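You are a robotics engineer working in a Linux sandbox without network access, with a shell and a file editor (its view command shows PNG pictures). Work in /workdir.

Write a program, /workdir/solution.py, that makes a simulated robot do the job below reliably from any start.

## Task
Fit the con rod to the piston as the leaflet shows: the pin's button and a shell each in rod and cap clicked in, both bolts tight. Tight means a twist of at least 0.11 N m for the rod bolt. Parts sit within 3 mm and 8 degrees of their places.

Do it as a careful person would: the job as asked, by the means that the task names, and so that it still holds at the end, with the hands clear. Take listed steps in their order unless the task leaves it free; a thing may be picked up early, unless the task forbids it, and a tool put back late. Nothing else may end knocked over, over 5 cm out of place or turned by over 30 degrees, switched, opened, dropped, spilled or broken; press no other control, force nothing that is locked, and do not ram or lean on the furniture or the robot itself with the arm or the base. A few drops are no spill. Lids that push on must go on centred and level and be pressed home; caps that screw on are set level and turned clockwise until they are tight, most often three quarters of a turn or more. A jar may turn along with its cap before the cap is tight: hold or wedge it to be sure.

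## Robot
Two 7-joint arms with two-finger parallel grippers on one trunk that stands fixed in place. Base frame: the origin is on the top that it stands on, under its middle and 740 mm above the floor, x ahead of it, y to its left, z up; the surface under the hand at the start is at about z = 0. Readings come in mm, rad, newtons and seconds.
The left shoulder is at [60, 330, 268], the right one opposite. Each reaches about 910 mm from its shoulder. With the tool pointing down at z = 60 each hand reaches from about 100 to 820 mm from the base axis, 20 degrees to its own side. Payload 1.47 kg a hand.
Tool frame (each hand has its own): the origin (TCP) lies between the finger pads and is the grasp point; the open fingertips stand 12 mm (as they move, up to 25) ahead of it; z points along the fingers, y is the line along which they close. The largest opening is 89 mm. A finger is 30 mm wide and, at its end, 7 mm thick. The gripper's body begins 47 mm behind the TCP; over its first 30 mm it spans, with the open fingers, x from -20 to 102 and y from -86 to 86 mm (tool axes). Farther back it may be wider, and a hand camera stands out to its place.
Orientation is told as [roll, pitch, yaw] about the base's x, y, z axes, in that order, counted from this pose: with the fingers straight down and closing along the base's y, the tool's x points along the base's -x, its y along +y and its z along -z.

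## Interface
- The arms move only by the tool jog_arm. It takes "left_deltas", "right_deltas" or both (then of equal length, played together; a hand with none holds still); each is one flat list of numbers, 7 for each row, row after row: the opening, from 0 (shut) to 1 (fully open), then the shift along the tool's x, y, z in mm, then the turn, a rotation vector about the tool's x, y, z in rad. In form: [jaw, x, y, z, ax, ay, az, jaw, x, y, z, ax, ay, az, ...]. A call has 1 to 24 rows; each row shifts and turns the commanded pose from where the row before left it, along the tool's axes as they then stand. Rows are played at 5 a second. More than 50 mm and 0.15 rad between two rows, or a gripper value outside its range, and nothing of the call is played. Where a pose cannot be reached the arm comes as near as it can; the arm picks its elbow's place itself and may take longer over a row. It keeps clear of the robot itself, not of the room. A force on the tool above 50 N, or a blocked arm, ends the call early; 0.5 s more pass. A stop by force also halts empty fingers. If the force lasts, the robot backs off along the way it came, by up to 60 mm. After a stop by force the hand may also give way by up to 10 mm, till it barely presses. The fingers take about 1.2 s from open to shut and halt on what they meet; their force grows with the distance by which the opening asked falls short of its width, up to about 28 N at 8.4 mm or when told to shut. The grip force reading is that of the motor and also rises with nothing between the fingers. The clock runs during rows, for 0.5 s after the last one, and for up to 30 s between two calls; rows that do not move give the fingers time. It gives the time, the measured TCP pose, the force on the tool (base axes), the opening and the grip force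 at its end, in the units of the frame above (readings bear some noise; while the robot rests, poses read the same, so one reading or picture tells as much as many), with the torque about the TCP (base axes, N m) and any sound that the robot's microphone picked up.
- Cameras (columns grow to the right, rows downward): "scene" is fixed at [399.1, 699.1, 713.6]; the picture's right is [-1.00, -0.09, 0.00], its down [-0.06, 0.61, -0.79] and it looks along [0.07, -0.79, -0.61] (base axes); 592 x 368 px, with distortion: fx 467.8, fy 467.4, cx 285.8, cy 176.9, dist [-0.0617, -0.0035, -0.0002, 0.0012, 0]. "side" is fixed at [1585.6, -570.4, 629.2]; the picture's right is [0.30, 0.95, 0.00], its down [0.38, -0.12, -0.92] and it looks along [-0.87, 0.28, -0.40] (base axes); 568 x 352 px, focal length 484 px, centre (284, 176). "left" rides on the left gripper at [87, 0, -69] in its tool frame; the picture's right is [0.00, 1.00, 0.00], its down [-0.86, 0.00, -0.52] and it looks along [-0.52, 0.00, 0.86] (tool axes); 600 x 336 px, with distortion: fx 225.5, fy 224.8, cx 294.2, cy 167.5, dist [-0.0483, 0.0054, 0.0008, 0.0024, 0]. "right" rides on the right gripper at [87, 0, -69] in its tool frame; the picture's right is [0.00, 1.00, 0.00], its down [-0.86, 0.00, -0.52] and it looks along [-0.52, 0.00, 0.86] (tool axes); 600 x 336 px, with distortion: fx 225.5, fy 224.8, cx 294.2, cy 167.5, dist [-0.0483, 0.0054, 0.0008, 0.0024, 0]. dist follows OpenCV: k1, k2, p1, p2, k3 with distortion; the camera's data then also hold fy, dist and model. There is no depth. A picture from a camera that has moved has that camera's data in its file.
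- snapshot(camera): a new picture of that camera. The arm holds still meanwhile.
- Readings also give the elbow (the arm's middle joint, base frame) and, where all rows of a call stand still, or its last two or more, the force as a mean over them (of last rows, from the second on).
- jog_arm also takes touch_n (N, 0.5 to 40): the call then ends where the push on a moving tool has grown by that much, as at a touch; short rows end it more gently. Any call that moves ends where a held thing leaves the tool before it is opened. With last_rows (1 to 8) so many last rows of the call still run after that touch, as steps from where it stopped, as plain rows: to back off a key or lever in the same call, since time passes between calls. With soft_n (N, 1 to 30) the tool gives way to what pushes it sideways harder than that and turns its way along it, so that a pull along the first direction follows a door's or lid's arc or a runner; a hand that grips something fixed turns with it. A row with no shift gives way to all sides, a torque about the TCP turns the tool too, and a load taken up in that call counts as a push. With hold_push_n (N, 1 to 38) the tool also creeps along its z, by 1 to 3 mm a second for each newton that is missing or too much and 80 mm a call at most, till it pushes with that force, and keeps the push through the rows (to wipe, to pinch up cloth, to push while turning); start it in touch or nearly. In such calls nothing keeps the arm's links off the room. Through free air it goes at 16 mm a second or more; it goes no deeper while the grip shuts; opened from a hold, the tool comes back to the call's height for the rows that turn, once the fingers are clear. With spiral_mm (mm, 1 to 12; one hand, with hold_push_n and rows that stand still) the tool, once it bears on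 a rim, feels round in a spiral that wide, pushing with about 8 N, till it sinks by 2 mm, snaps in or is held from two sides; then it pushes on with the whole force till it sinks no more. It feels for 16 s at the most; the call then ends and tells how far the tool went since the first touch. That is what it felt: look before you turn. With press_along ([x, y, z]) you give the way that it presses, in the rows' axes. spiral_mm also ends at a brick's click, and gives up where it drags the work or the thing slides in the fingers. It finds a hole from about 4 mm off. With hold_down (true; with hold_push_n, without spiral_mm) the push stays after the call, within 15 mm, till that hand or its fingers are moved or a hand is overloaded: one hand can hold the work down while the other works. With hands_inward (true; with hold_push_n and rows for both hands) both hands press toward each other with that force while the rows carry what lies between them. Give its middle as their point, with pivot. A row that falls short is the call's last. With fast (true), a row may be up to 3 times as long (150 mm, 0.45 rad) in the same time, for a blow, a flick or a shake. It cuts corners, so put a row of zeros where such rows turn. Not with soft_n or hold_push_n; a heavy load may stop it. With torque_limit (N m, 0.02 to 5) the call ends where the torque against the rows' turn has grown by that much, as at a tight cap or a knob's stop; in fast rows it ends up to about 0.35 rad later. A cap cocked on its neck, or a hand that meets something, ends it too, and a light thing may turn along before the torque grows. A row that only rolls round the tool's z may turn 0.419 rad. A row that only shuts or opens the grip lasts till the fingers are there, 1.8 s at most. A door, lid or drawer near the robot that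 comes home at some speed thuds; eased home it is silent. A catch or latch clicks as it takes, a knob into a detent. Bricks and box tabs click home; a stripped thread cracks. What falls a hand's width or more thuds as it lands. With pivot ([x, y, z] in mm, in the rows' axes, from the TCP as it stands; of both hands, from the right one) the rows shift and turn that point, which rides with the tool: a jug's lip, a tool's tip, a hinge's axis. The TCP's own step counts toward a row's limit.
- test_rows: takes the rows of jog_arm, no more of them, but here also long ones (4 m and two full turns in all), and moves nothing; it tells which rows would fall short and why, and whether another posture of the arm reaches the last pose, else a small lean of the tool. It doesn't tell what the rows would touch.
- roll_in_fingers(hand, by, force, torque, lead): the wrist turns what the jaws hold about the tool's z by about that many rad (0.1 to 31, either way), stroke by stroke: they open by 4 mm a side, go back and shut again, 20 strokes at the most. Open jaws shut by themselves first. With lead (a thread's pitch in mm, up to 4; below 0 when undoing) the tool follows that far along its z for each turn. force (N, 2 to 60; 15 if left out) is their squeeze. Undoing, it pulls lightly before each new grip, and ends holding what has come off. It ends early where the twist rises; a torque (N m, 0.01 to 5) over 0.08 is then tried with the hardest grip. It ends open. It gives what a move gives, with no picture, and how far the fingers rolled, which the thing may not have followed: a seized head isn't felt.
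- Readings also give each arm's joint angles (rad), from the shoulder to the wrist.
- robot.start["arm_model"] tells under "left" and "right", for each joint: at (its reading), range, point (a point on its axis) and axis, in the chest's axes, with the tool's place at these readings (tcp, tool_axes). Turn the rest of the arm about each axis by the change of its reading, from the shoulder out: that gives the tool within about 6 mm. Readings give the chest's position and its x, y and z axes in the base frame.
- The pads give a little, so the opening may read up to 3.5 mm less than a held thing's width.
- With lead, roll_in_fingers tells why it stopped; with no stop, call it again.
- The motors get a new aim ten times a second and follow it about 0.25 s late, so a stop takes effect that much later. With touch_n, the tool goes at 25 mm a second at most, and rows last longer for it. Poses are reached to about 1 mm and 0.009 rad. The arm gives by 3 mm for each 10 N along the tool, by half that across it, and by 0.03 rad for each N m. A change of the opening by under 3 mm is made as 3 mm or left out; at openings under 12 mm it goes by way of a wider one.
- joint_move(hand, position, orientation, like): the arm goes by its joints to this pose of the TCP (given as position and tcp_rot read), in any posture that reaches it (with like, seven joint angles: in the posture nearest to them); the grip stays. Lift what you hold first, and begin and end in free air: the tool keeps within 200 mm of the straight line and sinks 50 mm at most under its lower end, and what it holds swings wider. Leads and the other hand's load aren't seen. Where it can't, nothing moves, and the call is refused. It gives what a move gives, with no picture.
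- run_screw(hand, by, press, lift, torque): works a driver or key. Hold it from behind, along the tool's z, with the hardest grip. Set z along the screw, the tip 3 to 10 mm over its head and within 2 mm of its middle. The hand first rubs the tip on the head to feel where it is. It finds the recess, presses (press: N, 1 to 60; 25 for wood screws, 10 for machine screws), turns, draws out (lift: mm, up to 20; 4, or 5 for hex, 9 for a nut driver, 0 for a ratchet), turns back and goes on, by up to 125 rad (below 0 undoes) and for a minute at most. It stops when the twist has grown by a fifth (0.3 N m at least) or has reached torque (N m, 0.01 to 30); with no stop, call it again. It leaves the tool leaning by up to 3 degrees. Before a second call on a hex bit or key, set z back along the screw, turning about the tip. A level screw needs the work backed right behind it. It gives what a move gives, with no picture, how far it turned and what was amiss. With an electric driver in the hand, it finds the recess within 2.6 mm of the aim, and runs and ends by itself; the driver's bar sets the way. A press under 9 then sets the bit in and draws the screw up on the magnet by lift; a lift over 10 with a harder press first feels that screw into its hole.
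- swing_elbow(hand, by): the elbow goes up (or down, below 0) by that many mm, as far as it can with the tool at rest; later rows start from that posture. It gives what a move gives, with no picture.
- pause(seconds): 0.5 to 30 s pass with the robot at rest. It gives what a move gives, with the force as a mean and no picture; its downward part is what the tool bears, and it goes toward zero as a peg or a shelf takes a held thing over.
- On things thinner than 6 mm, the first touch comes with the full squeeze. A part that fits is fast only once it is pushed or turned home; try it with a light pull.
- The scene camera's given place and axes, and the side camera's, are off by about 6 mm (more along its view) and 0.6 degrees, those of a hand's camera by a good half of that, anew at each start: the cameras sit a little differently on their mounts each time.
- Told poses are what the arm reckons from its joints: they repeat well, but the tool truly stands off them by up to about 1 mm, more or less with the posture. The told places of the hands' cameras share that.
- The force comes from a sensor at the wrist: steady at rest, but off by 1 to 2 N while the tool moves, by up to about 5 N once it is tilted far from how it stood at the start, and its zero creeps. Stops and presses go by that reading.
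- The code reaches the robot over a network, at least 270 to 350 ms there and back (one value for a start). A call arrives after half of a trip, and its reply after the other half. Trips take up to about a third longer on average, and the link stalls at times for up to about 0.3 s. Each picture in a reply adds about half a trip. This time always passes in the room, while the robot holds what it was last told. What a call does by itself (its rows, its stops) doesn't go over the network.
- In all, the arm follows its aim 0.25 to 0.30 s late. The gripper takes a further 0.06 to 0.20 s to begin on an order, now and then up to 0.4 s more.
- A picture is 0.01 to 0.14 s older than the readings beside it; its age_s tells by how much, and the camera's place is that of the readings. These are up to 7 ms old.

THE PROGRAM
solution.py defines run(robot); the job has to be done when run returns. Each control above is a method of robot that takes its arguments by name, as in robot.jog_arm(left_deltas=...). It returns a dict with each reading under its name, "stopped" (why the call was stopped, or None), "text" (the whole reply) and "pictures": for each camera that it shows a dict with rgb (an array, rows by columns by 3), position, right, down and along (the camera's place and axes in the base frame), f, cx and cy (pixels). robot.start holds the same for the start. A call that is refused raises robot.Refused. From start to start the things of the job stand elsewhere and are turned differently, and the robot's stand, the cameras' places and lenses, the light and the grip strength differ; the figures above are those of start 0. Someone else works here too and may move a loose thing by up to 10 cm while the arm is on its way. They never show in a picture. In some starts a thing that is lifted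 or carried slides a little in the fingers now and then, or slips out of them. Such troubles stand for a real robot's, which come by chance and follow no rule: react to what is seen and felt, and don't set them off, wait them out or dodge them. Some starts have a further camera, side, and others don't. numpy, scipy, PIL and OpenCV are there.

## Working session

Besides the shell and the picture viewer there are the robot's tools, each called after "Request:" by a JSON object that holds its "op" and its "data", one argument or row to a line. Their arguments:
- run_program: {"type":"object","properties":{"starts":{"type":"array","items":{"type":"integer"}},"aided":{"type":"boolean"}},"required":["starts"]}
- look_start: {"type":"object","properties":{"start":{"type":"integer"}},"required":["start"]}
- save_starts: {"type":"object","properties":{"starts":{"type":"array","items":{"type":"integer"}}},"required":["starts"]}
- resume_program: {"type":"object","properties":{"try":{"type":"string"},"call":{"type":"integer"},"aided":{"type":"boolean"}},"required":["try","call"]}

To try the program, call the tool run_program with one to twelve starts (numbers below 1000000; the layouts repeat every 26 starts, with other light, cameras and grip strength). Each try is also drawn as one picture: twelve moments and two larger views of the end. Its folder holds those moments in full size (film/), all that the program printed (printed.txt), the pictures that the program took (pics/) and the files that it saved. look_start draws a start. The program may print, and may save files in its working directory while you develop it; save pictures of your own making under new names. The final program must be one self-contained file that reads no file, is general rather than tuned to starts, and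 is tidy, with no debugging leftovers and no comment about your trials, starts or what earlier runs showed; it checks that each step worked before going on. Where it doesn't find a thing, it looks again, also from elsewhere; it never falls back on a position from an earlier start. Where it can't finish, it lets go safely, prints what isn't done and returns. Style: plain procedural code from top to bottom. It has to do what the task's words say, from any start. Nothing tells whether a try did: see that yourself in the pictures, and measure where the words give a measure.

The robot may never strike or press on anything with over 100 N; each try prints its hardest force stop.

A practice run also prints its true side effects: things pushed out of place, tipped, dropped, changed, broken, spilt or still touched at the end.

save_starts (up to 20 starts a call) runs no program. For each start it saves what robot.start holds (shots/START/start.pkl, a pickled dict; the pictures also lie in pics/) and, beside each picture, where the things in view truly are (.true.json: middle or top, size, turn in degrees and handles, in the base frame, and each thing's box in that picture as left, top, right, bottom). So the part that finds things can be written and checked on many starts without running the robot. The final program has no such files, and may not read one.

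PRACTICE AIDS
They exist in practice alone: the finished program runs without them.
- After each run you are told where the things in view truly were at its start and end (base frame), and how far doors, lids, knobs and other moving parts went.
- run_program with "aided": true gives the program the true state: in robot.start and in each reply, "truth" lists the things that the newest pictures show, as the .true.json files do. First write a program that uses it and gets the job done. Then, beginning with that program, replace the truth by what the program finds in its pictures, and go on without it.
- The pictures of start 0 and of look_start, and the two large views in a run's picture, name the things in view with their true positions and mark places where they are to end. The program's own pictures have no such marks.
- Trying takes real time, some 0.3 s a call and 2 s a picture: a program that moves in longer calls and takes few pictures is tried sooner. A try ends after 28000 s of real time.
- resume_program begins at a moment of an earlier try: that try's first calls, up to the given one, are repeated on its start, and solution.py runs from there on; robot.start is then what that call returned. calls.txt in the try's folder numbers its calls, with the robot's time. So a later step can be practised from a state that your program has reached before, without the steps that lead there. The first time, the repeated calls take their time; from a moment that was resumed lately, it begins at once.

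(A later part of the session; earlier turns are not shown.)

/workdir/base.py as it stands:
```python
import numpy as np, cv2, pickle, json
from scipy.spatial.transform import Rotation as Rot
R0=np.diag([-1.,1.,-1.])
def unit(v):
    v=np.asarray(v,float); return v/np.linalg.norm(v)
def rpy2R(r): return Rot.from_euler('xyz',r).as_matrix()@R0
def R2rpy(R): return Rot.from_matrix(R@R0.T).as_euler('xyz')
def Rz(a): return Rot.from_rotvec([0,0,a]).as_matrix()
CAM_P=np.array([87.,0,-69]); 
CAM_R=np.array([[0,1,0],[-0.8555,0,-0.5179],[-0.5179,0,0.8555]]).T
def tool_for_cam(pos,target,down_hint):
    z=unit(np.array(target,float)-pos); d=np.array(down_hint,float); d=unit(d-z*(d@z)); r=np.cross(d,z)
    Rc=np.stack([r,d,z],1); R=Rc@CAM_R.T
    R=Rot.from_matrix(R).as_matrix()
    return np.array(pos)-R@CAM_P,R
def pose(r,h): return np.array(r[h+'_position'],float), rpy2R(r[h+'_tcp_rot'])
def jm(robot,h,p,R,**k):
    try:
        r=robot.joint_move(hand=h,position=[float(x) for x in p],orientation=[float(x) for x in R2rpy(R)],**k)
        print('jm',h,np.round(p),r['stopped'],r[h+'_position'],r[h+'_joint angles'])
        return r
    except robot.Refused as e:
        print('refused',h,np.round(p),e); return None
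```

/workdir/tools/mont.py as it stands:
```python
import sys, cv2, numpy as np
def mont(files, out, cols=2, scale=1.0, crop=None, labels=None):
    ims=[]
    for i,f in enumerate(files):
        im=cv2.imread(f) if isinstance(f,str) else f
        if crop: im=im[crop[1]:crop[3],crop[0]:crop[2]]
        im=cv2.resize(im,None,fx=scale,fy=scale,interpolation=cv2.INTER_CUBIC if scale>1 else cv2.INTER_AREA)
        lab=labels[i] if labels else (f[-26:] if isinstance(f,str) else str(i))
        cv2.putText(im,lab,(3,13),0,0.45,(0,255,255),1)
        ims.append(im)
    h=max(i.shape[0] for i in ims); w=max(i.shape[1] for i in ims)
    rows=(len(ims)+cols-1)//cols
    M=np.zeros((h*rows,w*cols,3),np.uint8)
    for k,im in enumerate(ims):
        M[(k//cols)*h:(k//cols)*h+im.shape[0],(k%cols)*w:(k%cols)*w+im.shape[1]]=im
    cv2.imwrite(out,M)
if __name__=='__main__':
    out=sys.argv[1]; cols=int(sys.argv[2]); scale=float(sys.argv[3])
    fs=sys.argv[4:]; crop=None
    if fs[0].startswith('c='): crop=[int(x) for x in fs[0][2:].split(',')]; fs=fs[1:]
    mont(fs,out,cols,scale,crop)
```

Request:
{"op": "run_program", "data": {
  "starts": [0],
  "aided": true
}}

```text
start 0: the program ran to its end; ended at 22 s after 15 calls; force stops 0; side effects: none; picture: runs/003_start0/film.png
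truly, at the start (base frame, mm): con rod middle [558.0, -296.0, 12.0], turned 38.0 degrees; gudgeon pin middle [312.0, 0.0, 26.0], turned 135.0 degrees; rod cap middle [756.0, -351.0, 17.0], turned 142.0 degrees; ring dowel middle [226.0, -247.0, 8.0], turned 140.0 degrees; ring dowel middle [98.0, 160.0, 8.0], turned 62.0 degrees; pin button middle [392.0, -16.0, 10.0], turned -61.0 degrees; copper bearing shell middle [462.0, -362.0, 13.0], turned 91.0 degrees; bright bearing shell middle [493.0, -473.0, 13.0], turned 122.0 degrees; rod bolt middle [286.0, -64.0, 6.0], turned -26.0 degrees; rod bolt middle [485.0, -121.0, 6.0], turned 53.0 degrees; leaflet middle [357.0, -551.0, 133.0], turned 137.0 degrees; slipper piston middle [382.0, -184.0, 45.0], turned 135.0 degrees
truly, at the end (base frame, mm): con rod middle [558.0, -296.0, 12.0], turned 38.0 degrees; gudgeon pin middle [312.0, 0.0, 26.0], turned 135.0 degrees; rod cap middle [756.0, -351.0, 17.0], turned 142.0 degrees; ring dowel middle [226.0, -247.0, 8.0], turned 140.0 degrees; ring dowel middle [98.0, 160.0, 8.0], turned 62.0 degrees; pin button middle [392.0, -16.0, 10.0], turned -61.0 degrees; copper bearing shell middle [462.0, -362.0, 13.0], turned 91.0 degrees; bright bearing shell middle [493.0, -473.0, 13.0], turned 122.0 degrees; rod bolt middle [286.0, -64.0, 6.0], turned -26.0 degrees; rod bolt middle [485.0, -121.0, 6.0], turned 53.0 degrees; leaflet middle [357.0, -551.0, 133.0], turned 137.0 degrees; slipper piston middle [382.0, -184.0, 45.0], turned 135.0 degrees
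 'yaw': 137.0, 'tilt': 0, 'foot_top_z': [0.0, 265.0]}, 'slipper piston': {'name': 'slipper piston', 'centre': [382.0, -184.0, 45.0], 'size': [84.0, 66.0, 84.0], 'yaw': 135.0, 'tilt': 90, 'foot_top_z': [12.0, 78.0]}}
clock: 1.8
left_position: [527.3, 203.4, 403.5]
left_tcp_rot: [-0.002, 0.0, -0.002]
left_contact_force: [0.0, 0.0, 0.3]
left_ft_torque: [0.0, 0.0, 0.01]
left_finger_gap: 88.8
left_finger_force: 0.1
left_joint angles: [-0.03, 0.059, 0.309, 1.47, -0.016, 1.614, -2.866]
left_elbow: [128.0, 315.9, 558.1]
right_position: [362.8, -386.8, 340.7]
right_tcp_rot: [0.0, 0.0, 0.0]
right_contact_force: [0.0, 0.1, 0.0]
right_ft_torque: [-0.01, -0.01, 0.0]
right_finger_gap: 88.8
right_finger_force: 0.0
right_joint angles: [-0.951, -0.702, 0.517, 2.225, 0.325, 1.552, 2.594]
right_elbow: [-7.8, -189.0, 521.1]
left joints allow a turn about the tool's z of: [0.175, -5.934]
chest position: [0.0, 0.1, 267.9]
chest axes: [[1.0, 0.0001, 0.0], [-0.0001, 1.0, 0.0], [0.0, 0.0, 1.0]]
dict_keys(['stopped', 'text', 'clock', 'left_position', 'left_tcp_rot', 'left_contact_force', 'left_ft_torque', 'left_finger_gap', 'left_finger_force', 'left_joint angles', 'left_elbow', 'right_position', 'right_tcp_rot', 'right_contact_force', 'right_ft_torque', 'right_finger_gap', 'right_finger_force', 'right_joint angles', 'right_elbow', "left joints allow a turn about the tool's z of", 'chest position', 'chest axes', 'truth', 'pictures']) dict_keys([])
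[-0.2  -0.21 -0.96] [ 428. -474.  278.]
jm right [ 428. -474.  278.] None [428.6, -474.9, 278.5] [0.08, -0.171, -0.283, 2.066, -0.302, 1.408, -0.937]
[-0.17 -0.19 -0.97] [ 440. -623.  260.]
jm right [ 440. -623.  260.] None [440.5, -622.3, 259.9] [-0.082, 0.058, -0.469, 1.895, -0.236, 1.255, -1.292]
[-0.17 -0.19 -0.97] [ 360. -548.  260.]
jm right [ 360. -548.  260.] None [360.4, -547.8, 260.2] [-0.342, -0.307, -0.124, 2.26, -0.295, 1.276, -1.18]
[-0.17 -0.19 -0.97] [ 280. -473.  260.]
jm right [ 280. -473.  260.] None [279.5, -472.5, 260.6] [-0.339, -0.696, -0.023, 2.543, -0.251, 1.396, -1.119]
[-0.17 -0.19 -0.97] [ 316. -433.  188.]
jm right [ 316. -433.  188.] None [316.4, -432.7, 187.3] [-0.279, -0.532, 0.066, 2.642, -0.208, 1.173, -0.953]
[-0.17 -0.19 -0.97] [ 397. -508.  188.]
jm right [ 397. -508.  188.] None [396.6, -508.4, 187.5] [-0.34, -0.176, -0.019, 2.346, -0.271, 1.087, -1.038]
[-0.17 -0.19 -0.97] [ 477. -583.  188.]
jm right [ 477. -583.  188.] None [477.5, -583.7, 188.3] [-0.38, 0.159, -0.066, 1.965, -0.258, 1.114, -1.14]
```

```bash
cd /workdir; ls runs/003_start0 runs/003_start0/pics; cat runs/003_start0/calls.txt | cut -c1-200; python3 - <<'EOF'
import cv2,glob,sys
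sys.path.insert(0,'tools')
from mont import mont
fs=sorted(glob.glob('runs/003_start0/pics/*right.png'))
print(fs)
ims=[cv2.imread(f)[::-1,::-1].copy() for f in fs[1:]]
mont(ims[:1],'v/a.png',1,3)
mont(ims[1:],'v/b.png',2,1.6)
EOF
```

```text
runs/003_start0:
calls.txt
film
film.png
pics
printed.txt
solution.py

runs/003_start0/pics:
000_left.json
000_left.png
000_right.json
000_right.png
000_scene.json
000_scene.png
000_side.json
000_side.png
004_right.json
004_right.png
006_right.json
006_right.png
009_right.json
009_right.png
011_right.json
011_right.png
013_right.json
013_right.png
016_right.json
016_right.png
018_right.json
018_right.png
1 1.8 s jog_arm
2 6.8 s joint_move
3 7.2 s snapshot
4 9.6 s joint_move
5 10.0 s snapshot
6 12.5 s joint_move
7 12.8 s snapshot
8 14.7 s joint_move
9 15.0 s snapshot
10 16.6 s joint_move
11 16.9 s snapshot
12 18.8 s joint_move
13 19.1 s snapshot
14 20.8 s joint_move
15 21.2 s snapshot
['runs/003_start0/pics/000_right.png', 'runs/003_start0/pics/004_right.png', 'runs/003_start0/pics/006_right.png', 'runs/003_start0/pics/009_right.png', 'runs/003_start0/pics/011_right.png', 'runs/003_start0/pics/013_right.png', 'runs/003_start0/pics/016_right.png', 'runs/003_start0/pics/018_right.png']
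```

View /workdir/v/a.png

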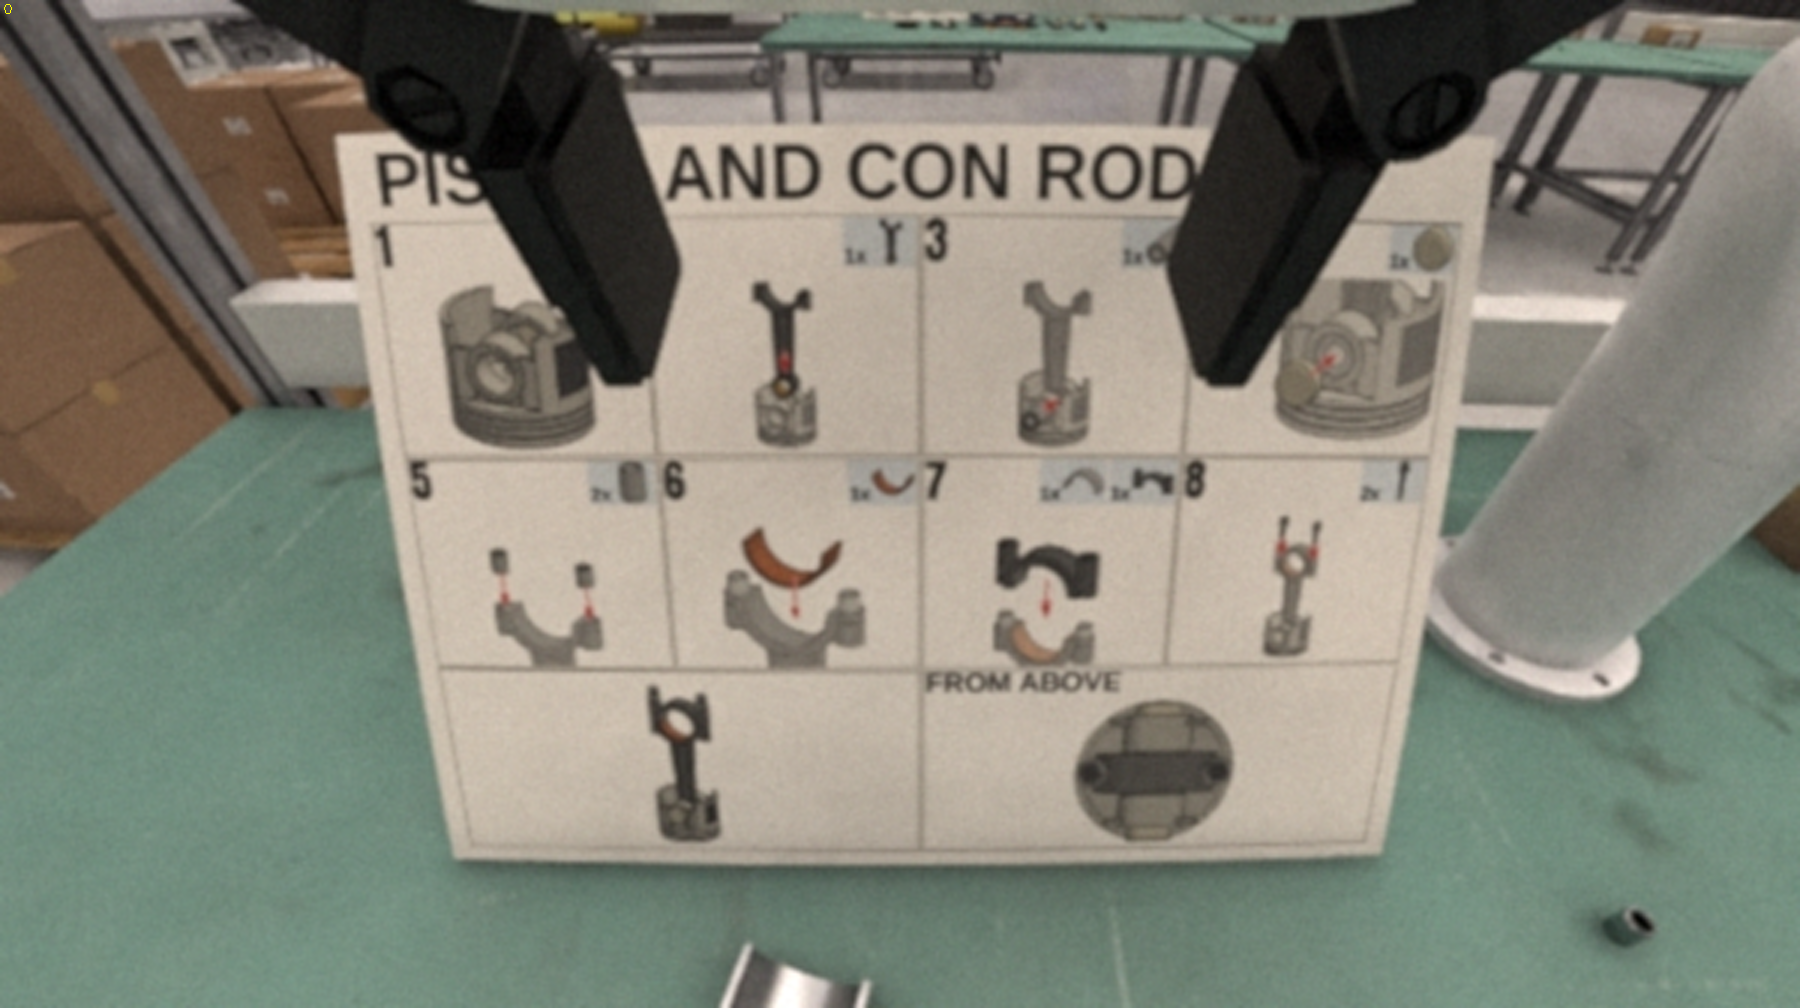

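View /workdir/v/b.png

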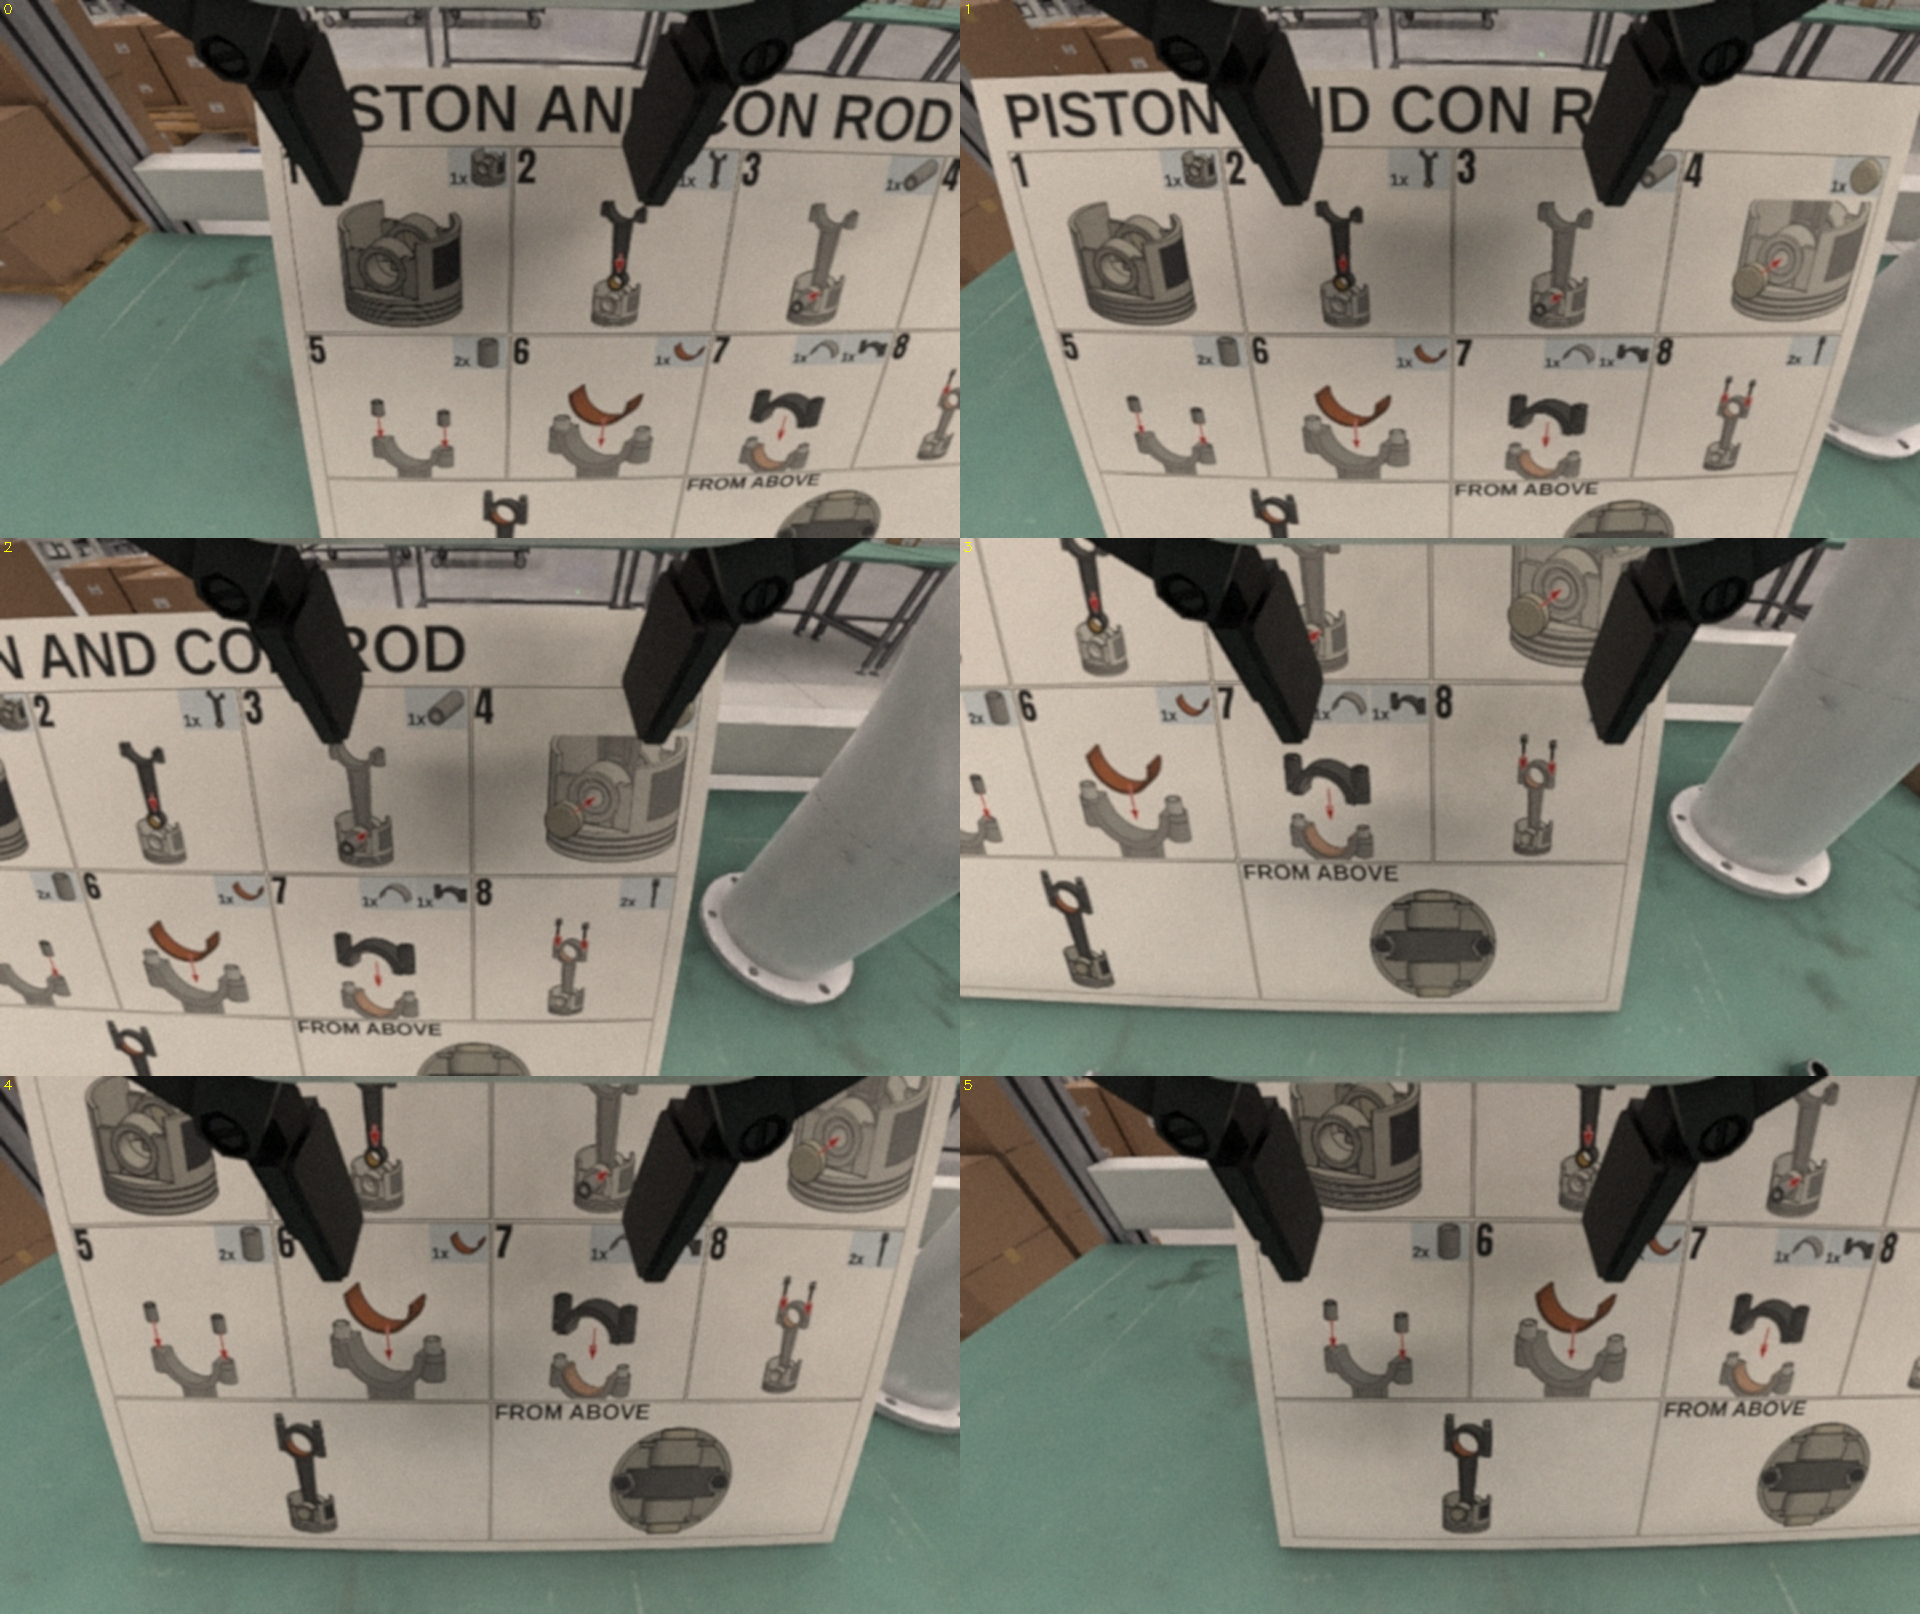

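```bash
cd /workdir
cat base.py > solution.py; cat >> solution.py <<'EOF'
def run(robot):
    s=robot.start
    T={t['name']:t for t in s['truth']}
    P=T['slipper piston']; c=np.array(P['centre'])*[1,1,0]; F=Rz(np.radians(P['yaw']))
    def W(p): return c+F@np.array(p,float)
    def view(h,tg,az,el,d,flip=False):
        a=np.radians(az); e=np.radians(el)
        dirv=F@np.array([np.cos(a)*np.cos(e),np.sin(a)*np.cos(e),np.sin(e)])
        hz=F@np.array([np.cos(a),np.sin(a),0])
        up=unit(np.array([0,0,1.])*np.cos(e)-hz*np.sin(e))
        p,R=tool_for_cam(tg+dirv*d,tg,-up if flip else up)
        r=robot.jog_arm(**{h+'_deltas':[1,0,0,0,0,0,0]})
        p0,Rn=pose(r,h)
        if p0[2]<260 and np.linalg.norm((p-p0)[:2])>1:
            jm(robot,h,[p0[0],p0[1],270],Rn)
            if jm(robot,h,[p[0],p[1],max(270,p[2])],R) is None: return
        r=jm(robot,h,p,R)
        if r:
            robot.pause(seconds=0.5)
            robot.snapshot(camera=h); print('VIEW',h,az,el,d,np.round(p),np.round(R[:,2],2))
    jm(robot,'left',[400,350,350],R0)
    view('right',W([0,0,60]),90,90,210)
    view('right',W([0,0,140]),90,75,130)
    view('right',W([0,0,60]),90,60,200)
    view('right',W([0,0,45]),90,25,130,True)
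    view('right',W([0,0,140]),90,20,130,True)
    view('right',W([0,0,100]),0,55,220)
    view('right',W([0,0,100]),180,55,220)
    view('right',W([0,0,100]),135,55,220)
    view('right',W([0,0,60]),-90,60,200)
    view('right',W([0,0,100]),-45,55,220)
    jm(robot,'right',[350,-350,380],R0)
    view('left',W([0,0,45]),-90,25,130,True)
    view('left',W([0,0,140]),-90,20,130,True)
    view('left',W([180,-80,20]),0,60,120)
    view('left',W([180,-80,20]),-90,50,140)
    view('left',W([180,-80,20]),90,90,120)
    view('left',W([200,20,10]),-90,60,130)
    view('left',W([200,20,10]),0,85,130)
EOF
```

```text
(no output)
```

Request:
{"op": "run_program", "data": {
  "starts": [0],
  "aided": true
}}

```text
start 0: the program ran to its end; ended at 152 s after 95 calls; force stops 7, the hardest at 56 N; side effects: none; picture: runs/004_start0/film.png
truly, at the start (base frame, mm): con rod middle [558.0, -296.0, 12.0], turned 38.0 degrees; gudgeon pin middle [312.0, 0.0, 26.0], turned 135.0 degrees; rod cap middle [756.0, -351.0, 17.0], turned 142.0 degrees; ring dowel middle [226.0, -247.0, 8.0], turned 140.0 degrees; ring dowel middle [98.0, 160.0, 8.0], turned 62.0 degrees; pin button middle [392.0, -16.0, 10.0], turned -61.0 degrees; copper bearing shell middle [462.0, -362.0, 13.0], turned 91.0 degrees; bright bearing shell middle [493.0, -473.0, 13.0], turned 122.0 degrees; rod bolt middle [286.0, -64.0, 6.0], turned -26.0 degrees; rod bolt middle [485.0, -121.0, 6.0], turned 53.0 degrees; leaflet middle [357.0, -551.0, 133.0], turned 137.0 degrees; slipper piston middle [382.0, -184.0, 45.0], turned 135.0 degrees
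truly, at the end (base frame, mm): con rod middle [558.0, -296.0, 12.0], turned 38.0 degrees; gudgeon pin middle [312.0, 0.0, 26.0], turned 135.0 degrees; rod cap middle [756.0, -351.0, 17.0], turned 142.0 degrees; ring dowel middle [226.0, -247.0, 8.0], turned 140.0 degrees; ring dowel middle [98.0, 160.0, 8.0], turned 62.0 degrees; pin button middle [392.0, -16.0, 10.0], turned -61.0 degrees; copper bearing shell middle [462.0, -362.0, 13.0], turned 91.0 degrees; bright bearing shell middle [493.0, -473.0, 13.0], turned 122.0 degrees; rod bolt middle [286.0, -64.0, 6.0], turned -26.0 degrees; rod bolt middle [485.0, -121.0, 6.0], turned 53.0 degrees; slipper piston middle [381.0, -184.0, 45.0], turned 134.0 degrees; leaflet middle [357.0, -551.0, 133.0], turned 137.0 degrees
ured one [402.6, -124.7, 41.0] [0.307, 1.18, 0.325, 1.253, 0.866, 1.59, -2.457]
VIEW left -90 25 130 [ 410. -156.   21.] [-0.7  -0.7   0.11]
jm left [ 403. -124.  270.] None [402.4, -124.2, 271.4] [0.197, 0.749, 0.449, 1.391, 0.948, 1.712, -2.18]
jm left [ 409. -157.  270.] None [408.5, -157.4, 270.0] [0.113, 0.878, 0.572, 1.504, 1.216, 1.634, -2.218]
jm left [ 409. -157.  113.] None [408.8, -157.3, 112.2] [0.295, 1.183, 0.326, 1.319, 1.234, 1.717, -2.419]
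VIEW left -90 20 130 [ 409. -157.  113.] [-0.69 -0.69  0.19]
jm left [ 408. -158.  270.] None [408.3, -157.3, 271.0] [0.298, 0.808, 0.297, 1.503, 1.379, 1.768, -2.253]
jm left [329. -18. 270.] None [329.1, -18.5, 270.1] [-1.07, 0.236, 2.075, 2.026, -0.209, 1.257, -2.843]
jm left [329. -18.  53.] None [329.3, -18.4, 52.8] [-0.101, 0.415, 1.007, 2.306, -0.555, 0.705, -2.611]
VIEW left 0 60 120 [329. -18.  53.] [-0.01  0.01 -1.  ]
jm left [329. -18. 270.] None [329.6, -18.2, 269.9] [-0.389, 1.173, 2.005, 1.939, -1.014, 1.805, -2.218]
jm left [307.  -5. 270.] None [307.0, -5.1, 270.0] [-0.89, -1.148, 1.077, 2.046, 1.077, 1.874, 0.85]
jm left [307.  -5.  72.] None [306.6, -5.4, 72.3] [0.403, 0.103, 0.48, 2.447, 0.183, 0.599, 1.515]
VIEW left -90 50 140 [307.  -5.  72.] [-0.11 -0.11 -0.99]
jm left [307.  -5. 270.] None [306.4, -5.7, 269.9] [0.801, -0.218, 0.054, 2.159, 0.175, 1.189, 1.578]
jm left [339.  27. 270.] None [338.4, 27.3, 269.3] [2.431, -1.545, -1.089, 2.098, -0.866, 1.604, -0.812]
jm left [339.  27.  36.] None [338.8, 27.4, 35.6] [0.719, 0.274, -0.11, 2.353, 0.834, 0.813, -2.421]
VIEW left 90 90 120 [339.  27.  36.] [-0.37 -0.37 -0.86]
jm left [339.  27. 270.] None [338.3, 27.3, 270.2] [0.838, -0.168, -0.274, 2.155, 0.506, 1.3, -1.965]
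jm left [212. -71. 270.] None [212.0, -71.6, 270.1] [-0.494, -1.014, 1.164, 2.005, 0.878, 1.646, 1.279]
jm left [212. -71.  52.] None [211.6, -71.3, 51.0] [0.782, 0.208, 0.424, 2.384, -0.192, 0.585, 2.147]
VIEW left -90 60 130 [212. -71.  52.] [ 0.01  0.01 -1.  ]
jm left [212. -71. 270.] None [211.9, -71.6, 270.3] [1.161, -0.154, 0.056, 2.084, -0.014, 1.218, 2.011]
jm left [252. -82. 270.] None [252.6, -82.6, 269.7] [-1.143, -0.944, 1.541, 1.428, 0.819, 2.122, 2.84]
jm left [252. -82.  39.] stopped (left hand): the force on the tool passed its limit at 50 N (the readings are from after the stop); the commanded pose is now the measured one [333.5, -63.1, 168.5] [0.098, 0.513, 0.956, 1.756, -0.227, 1.381, -1.772]
VIEW left 0 85 130 [252. -82.  39.] [-0.31  0.31 -0.9 ]
```

```bash
cd /workdir; grep -E "VIEW|stopped|refused" runs/004_start0/printed.txt | cut -c1-150; ls runs/004_start0/pics/*.png | grep -v 000_ > v/l.txt; python3 tools/mont.py v/a.png 3 1.1 $(head -9 v/l.txt); python3 tools/mont.py v/b.png 3 1.1 $(tail -n +10 v/l.txt)
```

```text
jm right [ 409. -157.  166.] stopped (right hand): the force on the tool passed its limit at 56 N (the readings are from after the stop); the commande
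VIEW right 90 90 210 [ 409. -157.  166.] [-0.37 -0.37 -0.86]
jm right [ 404. -162.  175.] stopped (right hand): the force on the tool passed its limit at 50 N (the readings are from after the stop); the commande
VIEW right 90 75 130 [ 404. -162.  175.] [-0.2  -0.2  -0.96]
jm right [ 372. -194.  162.] stopped (right hand): the force on the tool passed its limit at 50 N (the readings are from after the stop); the commande
VIEW right 90 60 200 [ 372. -194.  162.] [-0.01 -0.01 -1.  ]
refused right [ 354. -212.  270.] it found no way there; nothing moved
jm right [ 355. -211.  113.] stopped (right hand): the force on the tool passed its limit at 50 N (the readings are from after the stop); the commande
VIEW right 90 20 130 [ 355. -211.  113.] [0.69 0.69 0.19]
VIEW right 0 55 220 [ 357. -159.  217.] [ 0.05 -0.05 -1.  ]
VIEW right 180 55 220 [ 407. -209.  217.] [-0.05  0.05 -1.  ]
VIEW right 135 55 220 [ 382. -219.  217.] [ 0.    0.07 -1.  ]
jm right [ 392. -174.  162.] stopped (right hand): the force on the tool passed its limit at 50 N (the readings are from after the stop); the commande
VIEW right -90 60 200 [ 392. -174.  162.] [ 0.01  0.01 -1.  ]
VIEW right -45 55 220 [ 382. -149.  217.] [ 0.   -0.07 -1.  ]
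jm left [ 410. -156.   21.] stopped (left hand): the force on the tool passed its limit at 50 N (the readings are from after the stop); the commanded 
VIEW left -90 25 130 [ 410. -156.   21.] [-0.7  -0.7   0.11]
VIEW left -90 20 130 [ 409. -157.  113.] [-0.69 -0.69  0.19]
VIEW left 0 60 120 [329. -18.  53.] [-0.01  0.01 -1.  ]
VIEW left -90 50 140 [307.  -5.  72.] [-0.11 -0.11 -0.99]
VIEW left 90 90 120 [339.  27.  36.] [-0.37 -0.37 -0.86]
VIEW left -90 60 130 [212. -71.  52.] [ 0.01  0.01 -1.  ]
jm left [252. -82.  39.] stopped (left hand): the force on the tool passed its limit at 50 N (the readings are from after the stop); the commanded pos
VIEW left 0 85 130 [252. -82.  39.] [-0.31  0.31 -0.9 ]
```

View /workdir/v/a.png

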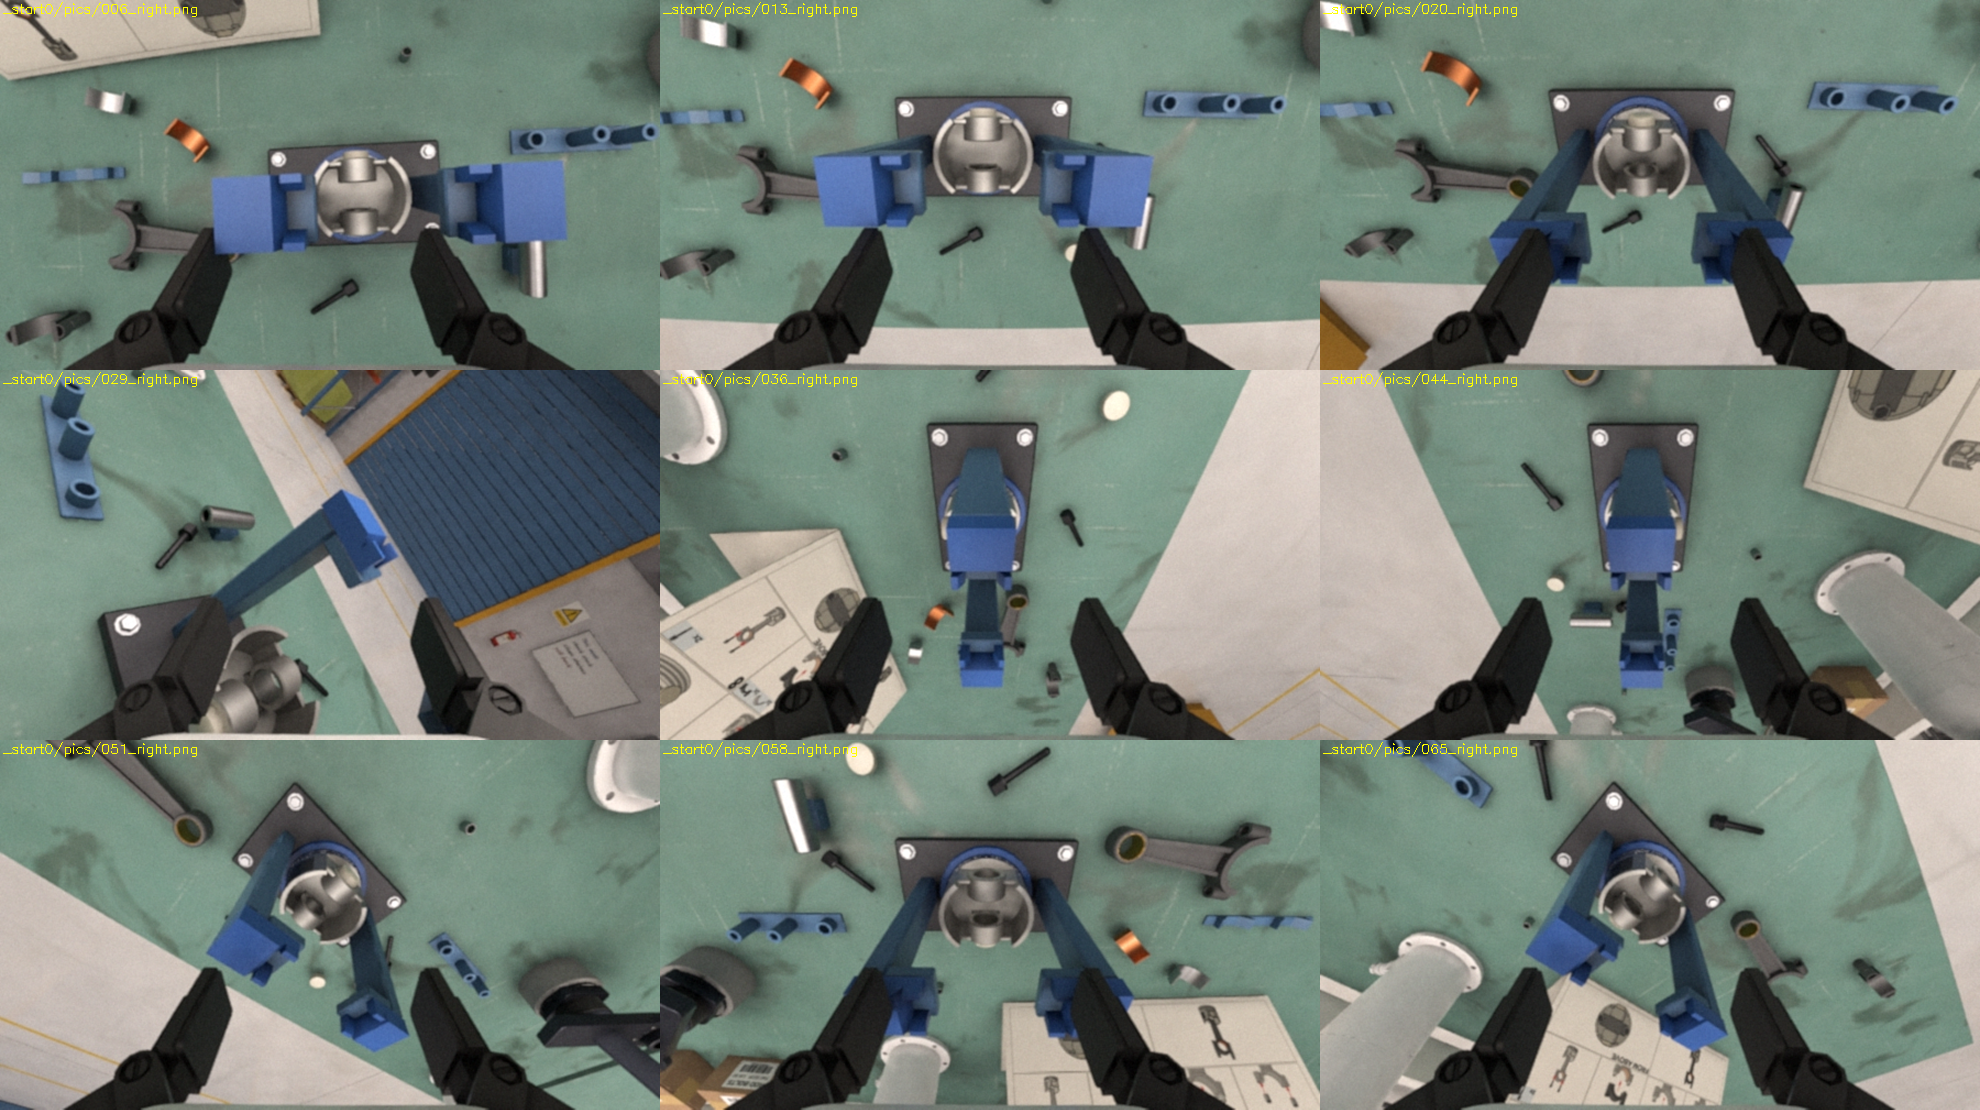

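View /workdir/v/b.png

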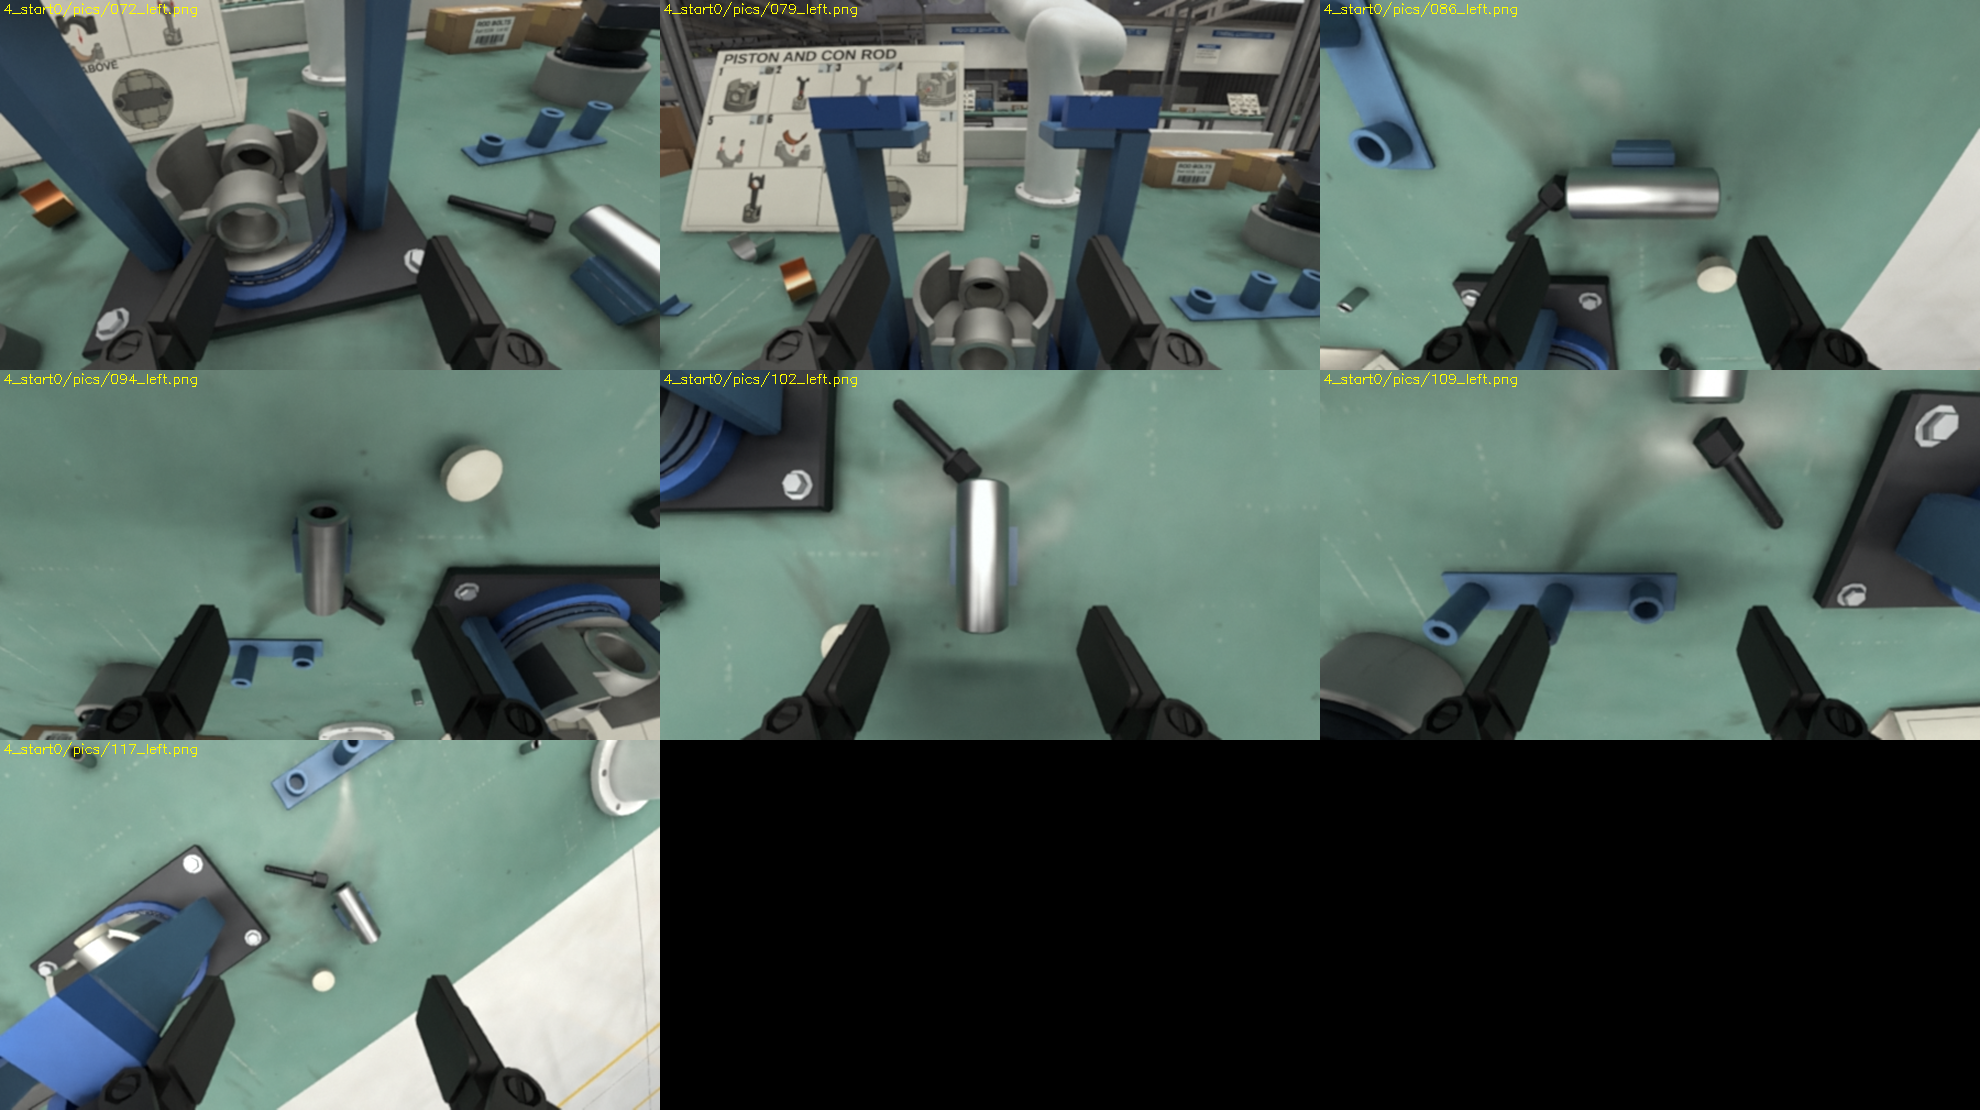

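```bash
cd /workdir; python3 tools/mont.py v/a.png 3 1.1 shots/{15,19,21}/pics/000_scene.png shots/{15,19,21}/pics/000_side.png shots/{23,22,11}/pics/000_scene.png shots/{23,22,11}/pics/000_side.png; python3 - <<'EOF'
import json,glob,pickle,collections
C=collections.defaultdict(list)
for s in range(26):
    T={}
    for f in glob.glob(f'shots/{s}/pics/*.true.json'):
        for t in json.load(open(f))['things']:
            T[(t['name'],tuple(t['centre']))]=t
    for k,t in T.items(): C[k[0]].append((t['tilt'],t['centre'][2],tuple(t['size']),s))
for k,v in C.items():
    d=collections.defaultdict(list)
    for a in v: d[a[:3]].append(a[3])
    print(k,{a:(b if len(b)<5 else len(b)) for a,b in d.items()})
for s in range(40):
    d=pickle.load(open(f'shots/{s}/start.pkl','rb'))
    p=d['pictures']
    print(s,{c:(p[c]['rgb'].shape[:2],p[c]['f']) for c in p if c!='side'}, p['scene']['position'], p['left']['cx'],p['left']['cy'],p['right']['cx']) if s<14 or s==26 else 0
EOF
```

```text
con rod {(90, 12.0, (85.0, 24.0, 158.0)): 26}
gudgeon pin {(90, 26.0, (24.0, 24.0, 64.0)): 26}
rod cap {(0, 17.0, (85.0, 24.0, 34.0)): 26}
ring dowel {(0, 8.0, (12.0, 11.0, 16.0)): 49}
pin button {(0, 10.0, (24.0, 24.0, 20.0)): 24, (57, 9.0, (24.0, 24.0, 20.0)): [13], (180, 10.0, (24.0, 24.0, 20.0)): [25]}
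copper bearing shell {(0, 13.0, (50.0, 22.0, 25.0)): 25, (0, 17.0, (50.0, 22.0, 25.0)): [18]}
bright bearing shell {(0, 13.0, (50.0, 22.0, 25.0)): 25, (11, 12.0, (50.0, 22.0, 25.0)): [18]}
rod bolt {(85, 6.0, (16.0, 16.0, 62.0)): 48, (85, 7.0, (16.0, 16.0, 62.0)): [3, 16], (90, 8.0, (16.0, 16.0, 62.0)): [23]}
leaflet {(0, 133.0, (420.0, 193.0, 265.0)): 24}
slipper piston {(90, 45.0, (84.0, 66.0, 84.0)): 26}
parts carton {(0, 35.0, (160.0, 110.0, 70.0)): [19, 23]}
0 {'scene': ((368, 592), 467.8), 'right': ((336, 600), 225.5), 'left': ((336, 600), 225.5)} [399.1 699.1 713.6] 294.2 167.5 294.2
1 {'scene': ((368, 592), 487.7), 'right': ((336, 600), 225.5), 'left': ((336, 600), 225.5)} [1445.6 -403.7 1053. ] 294.2 167.5 294.2
2 {'scene': ((368, 592), 487.7), 'right': ((336, 600), 225.5), 'left': ((336, 600), 225.5)} [ 599.3 1046.6 1288.3] 294.2 167.5 294.2
3 {'scene': ((368, 592), 455.4), 'right': ((336, 600), 225.5), 'left': ((336, 600), 225.5)} [1263.8 -392.6  781.9] 294.2 167.5 294.2
4 {'scene': ((368, 592), 403.6), 'right': ((336, 600), 225.5), 'left': ((336, 600), 225.5)} [1223.4 -278.8  668.1] 294.2 167.5 294.2
5 {'scene': ((368, 592), 485.5), 'right': ((336, 600), 225.5), 'left': ((336, 600), 225.5)} [1178.9 -387.3  872.9] 294.2 167.5 294.2
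6 {'scene': ((368, 592), 487.7), 'right': ((336, 600), 225.5), 'left': ((336, 600), 225.5)} [1183.5 -330.3  780.6] 294.2 167.5 294.2
7 {'scene': ((368, 592), 487.7), 'right': ((336, 600), 225.5), 'left': ((336, 600), 225.5)} [1217.3 -628.4 1264.7] 294.2 167.5 294.2
8 {'scene': ((368, 592), 487.7), 'right': ((336, 600), 225.5), 'left': ((336, 600), 225.5)} [1588.8 -229.7  902. ] 294.2 167.5 294.2
9 {'scene': ((368, 592), 406.2), 'right': ((336, 600), 225.5), 'left': ((336, 600), 225.5)} [1065.8 -490.9  904.7] 294.2 167.5 294.2
10 {'scene': ((368, 592), 477.5), 'right': ((336, 600), 225.5), 'left': ((336, 600), 225.5)} [1203.  -276.6  646.2] 294.2 167.5 294.2
11 {'scene': ((368, 592), 402.8), 'right': ((336, 600), 225.5), 'left': ((336, 600), 225.5)} [ 623.9 -907.8  787.1] 294.2 167.5 294.2
12 {'scene': ((368, 592), 421.8), 'right': ((336, 600), 225.5), 'left': ((336, 600), 225.5)} [1205.9 -242.1  734. ] 294.2 167.5 294.2
13 {'scene': ((368, 592), 361.5), 'right': ((336, 600), 225.5), 'left': ((336, 600), 225.5)} [1005.  -583.5  930.1] 294.2 167.5 294.2
26 {'scene': ((368, 592), 431.5), 'right': ((336, 600), 225.5), 'left': ((336, 600), 225.5)} [1220.4 -202.8  731.4] 294.2 167.5 294.2
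```

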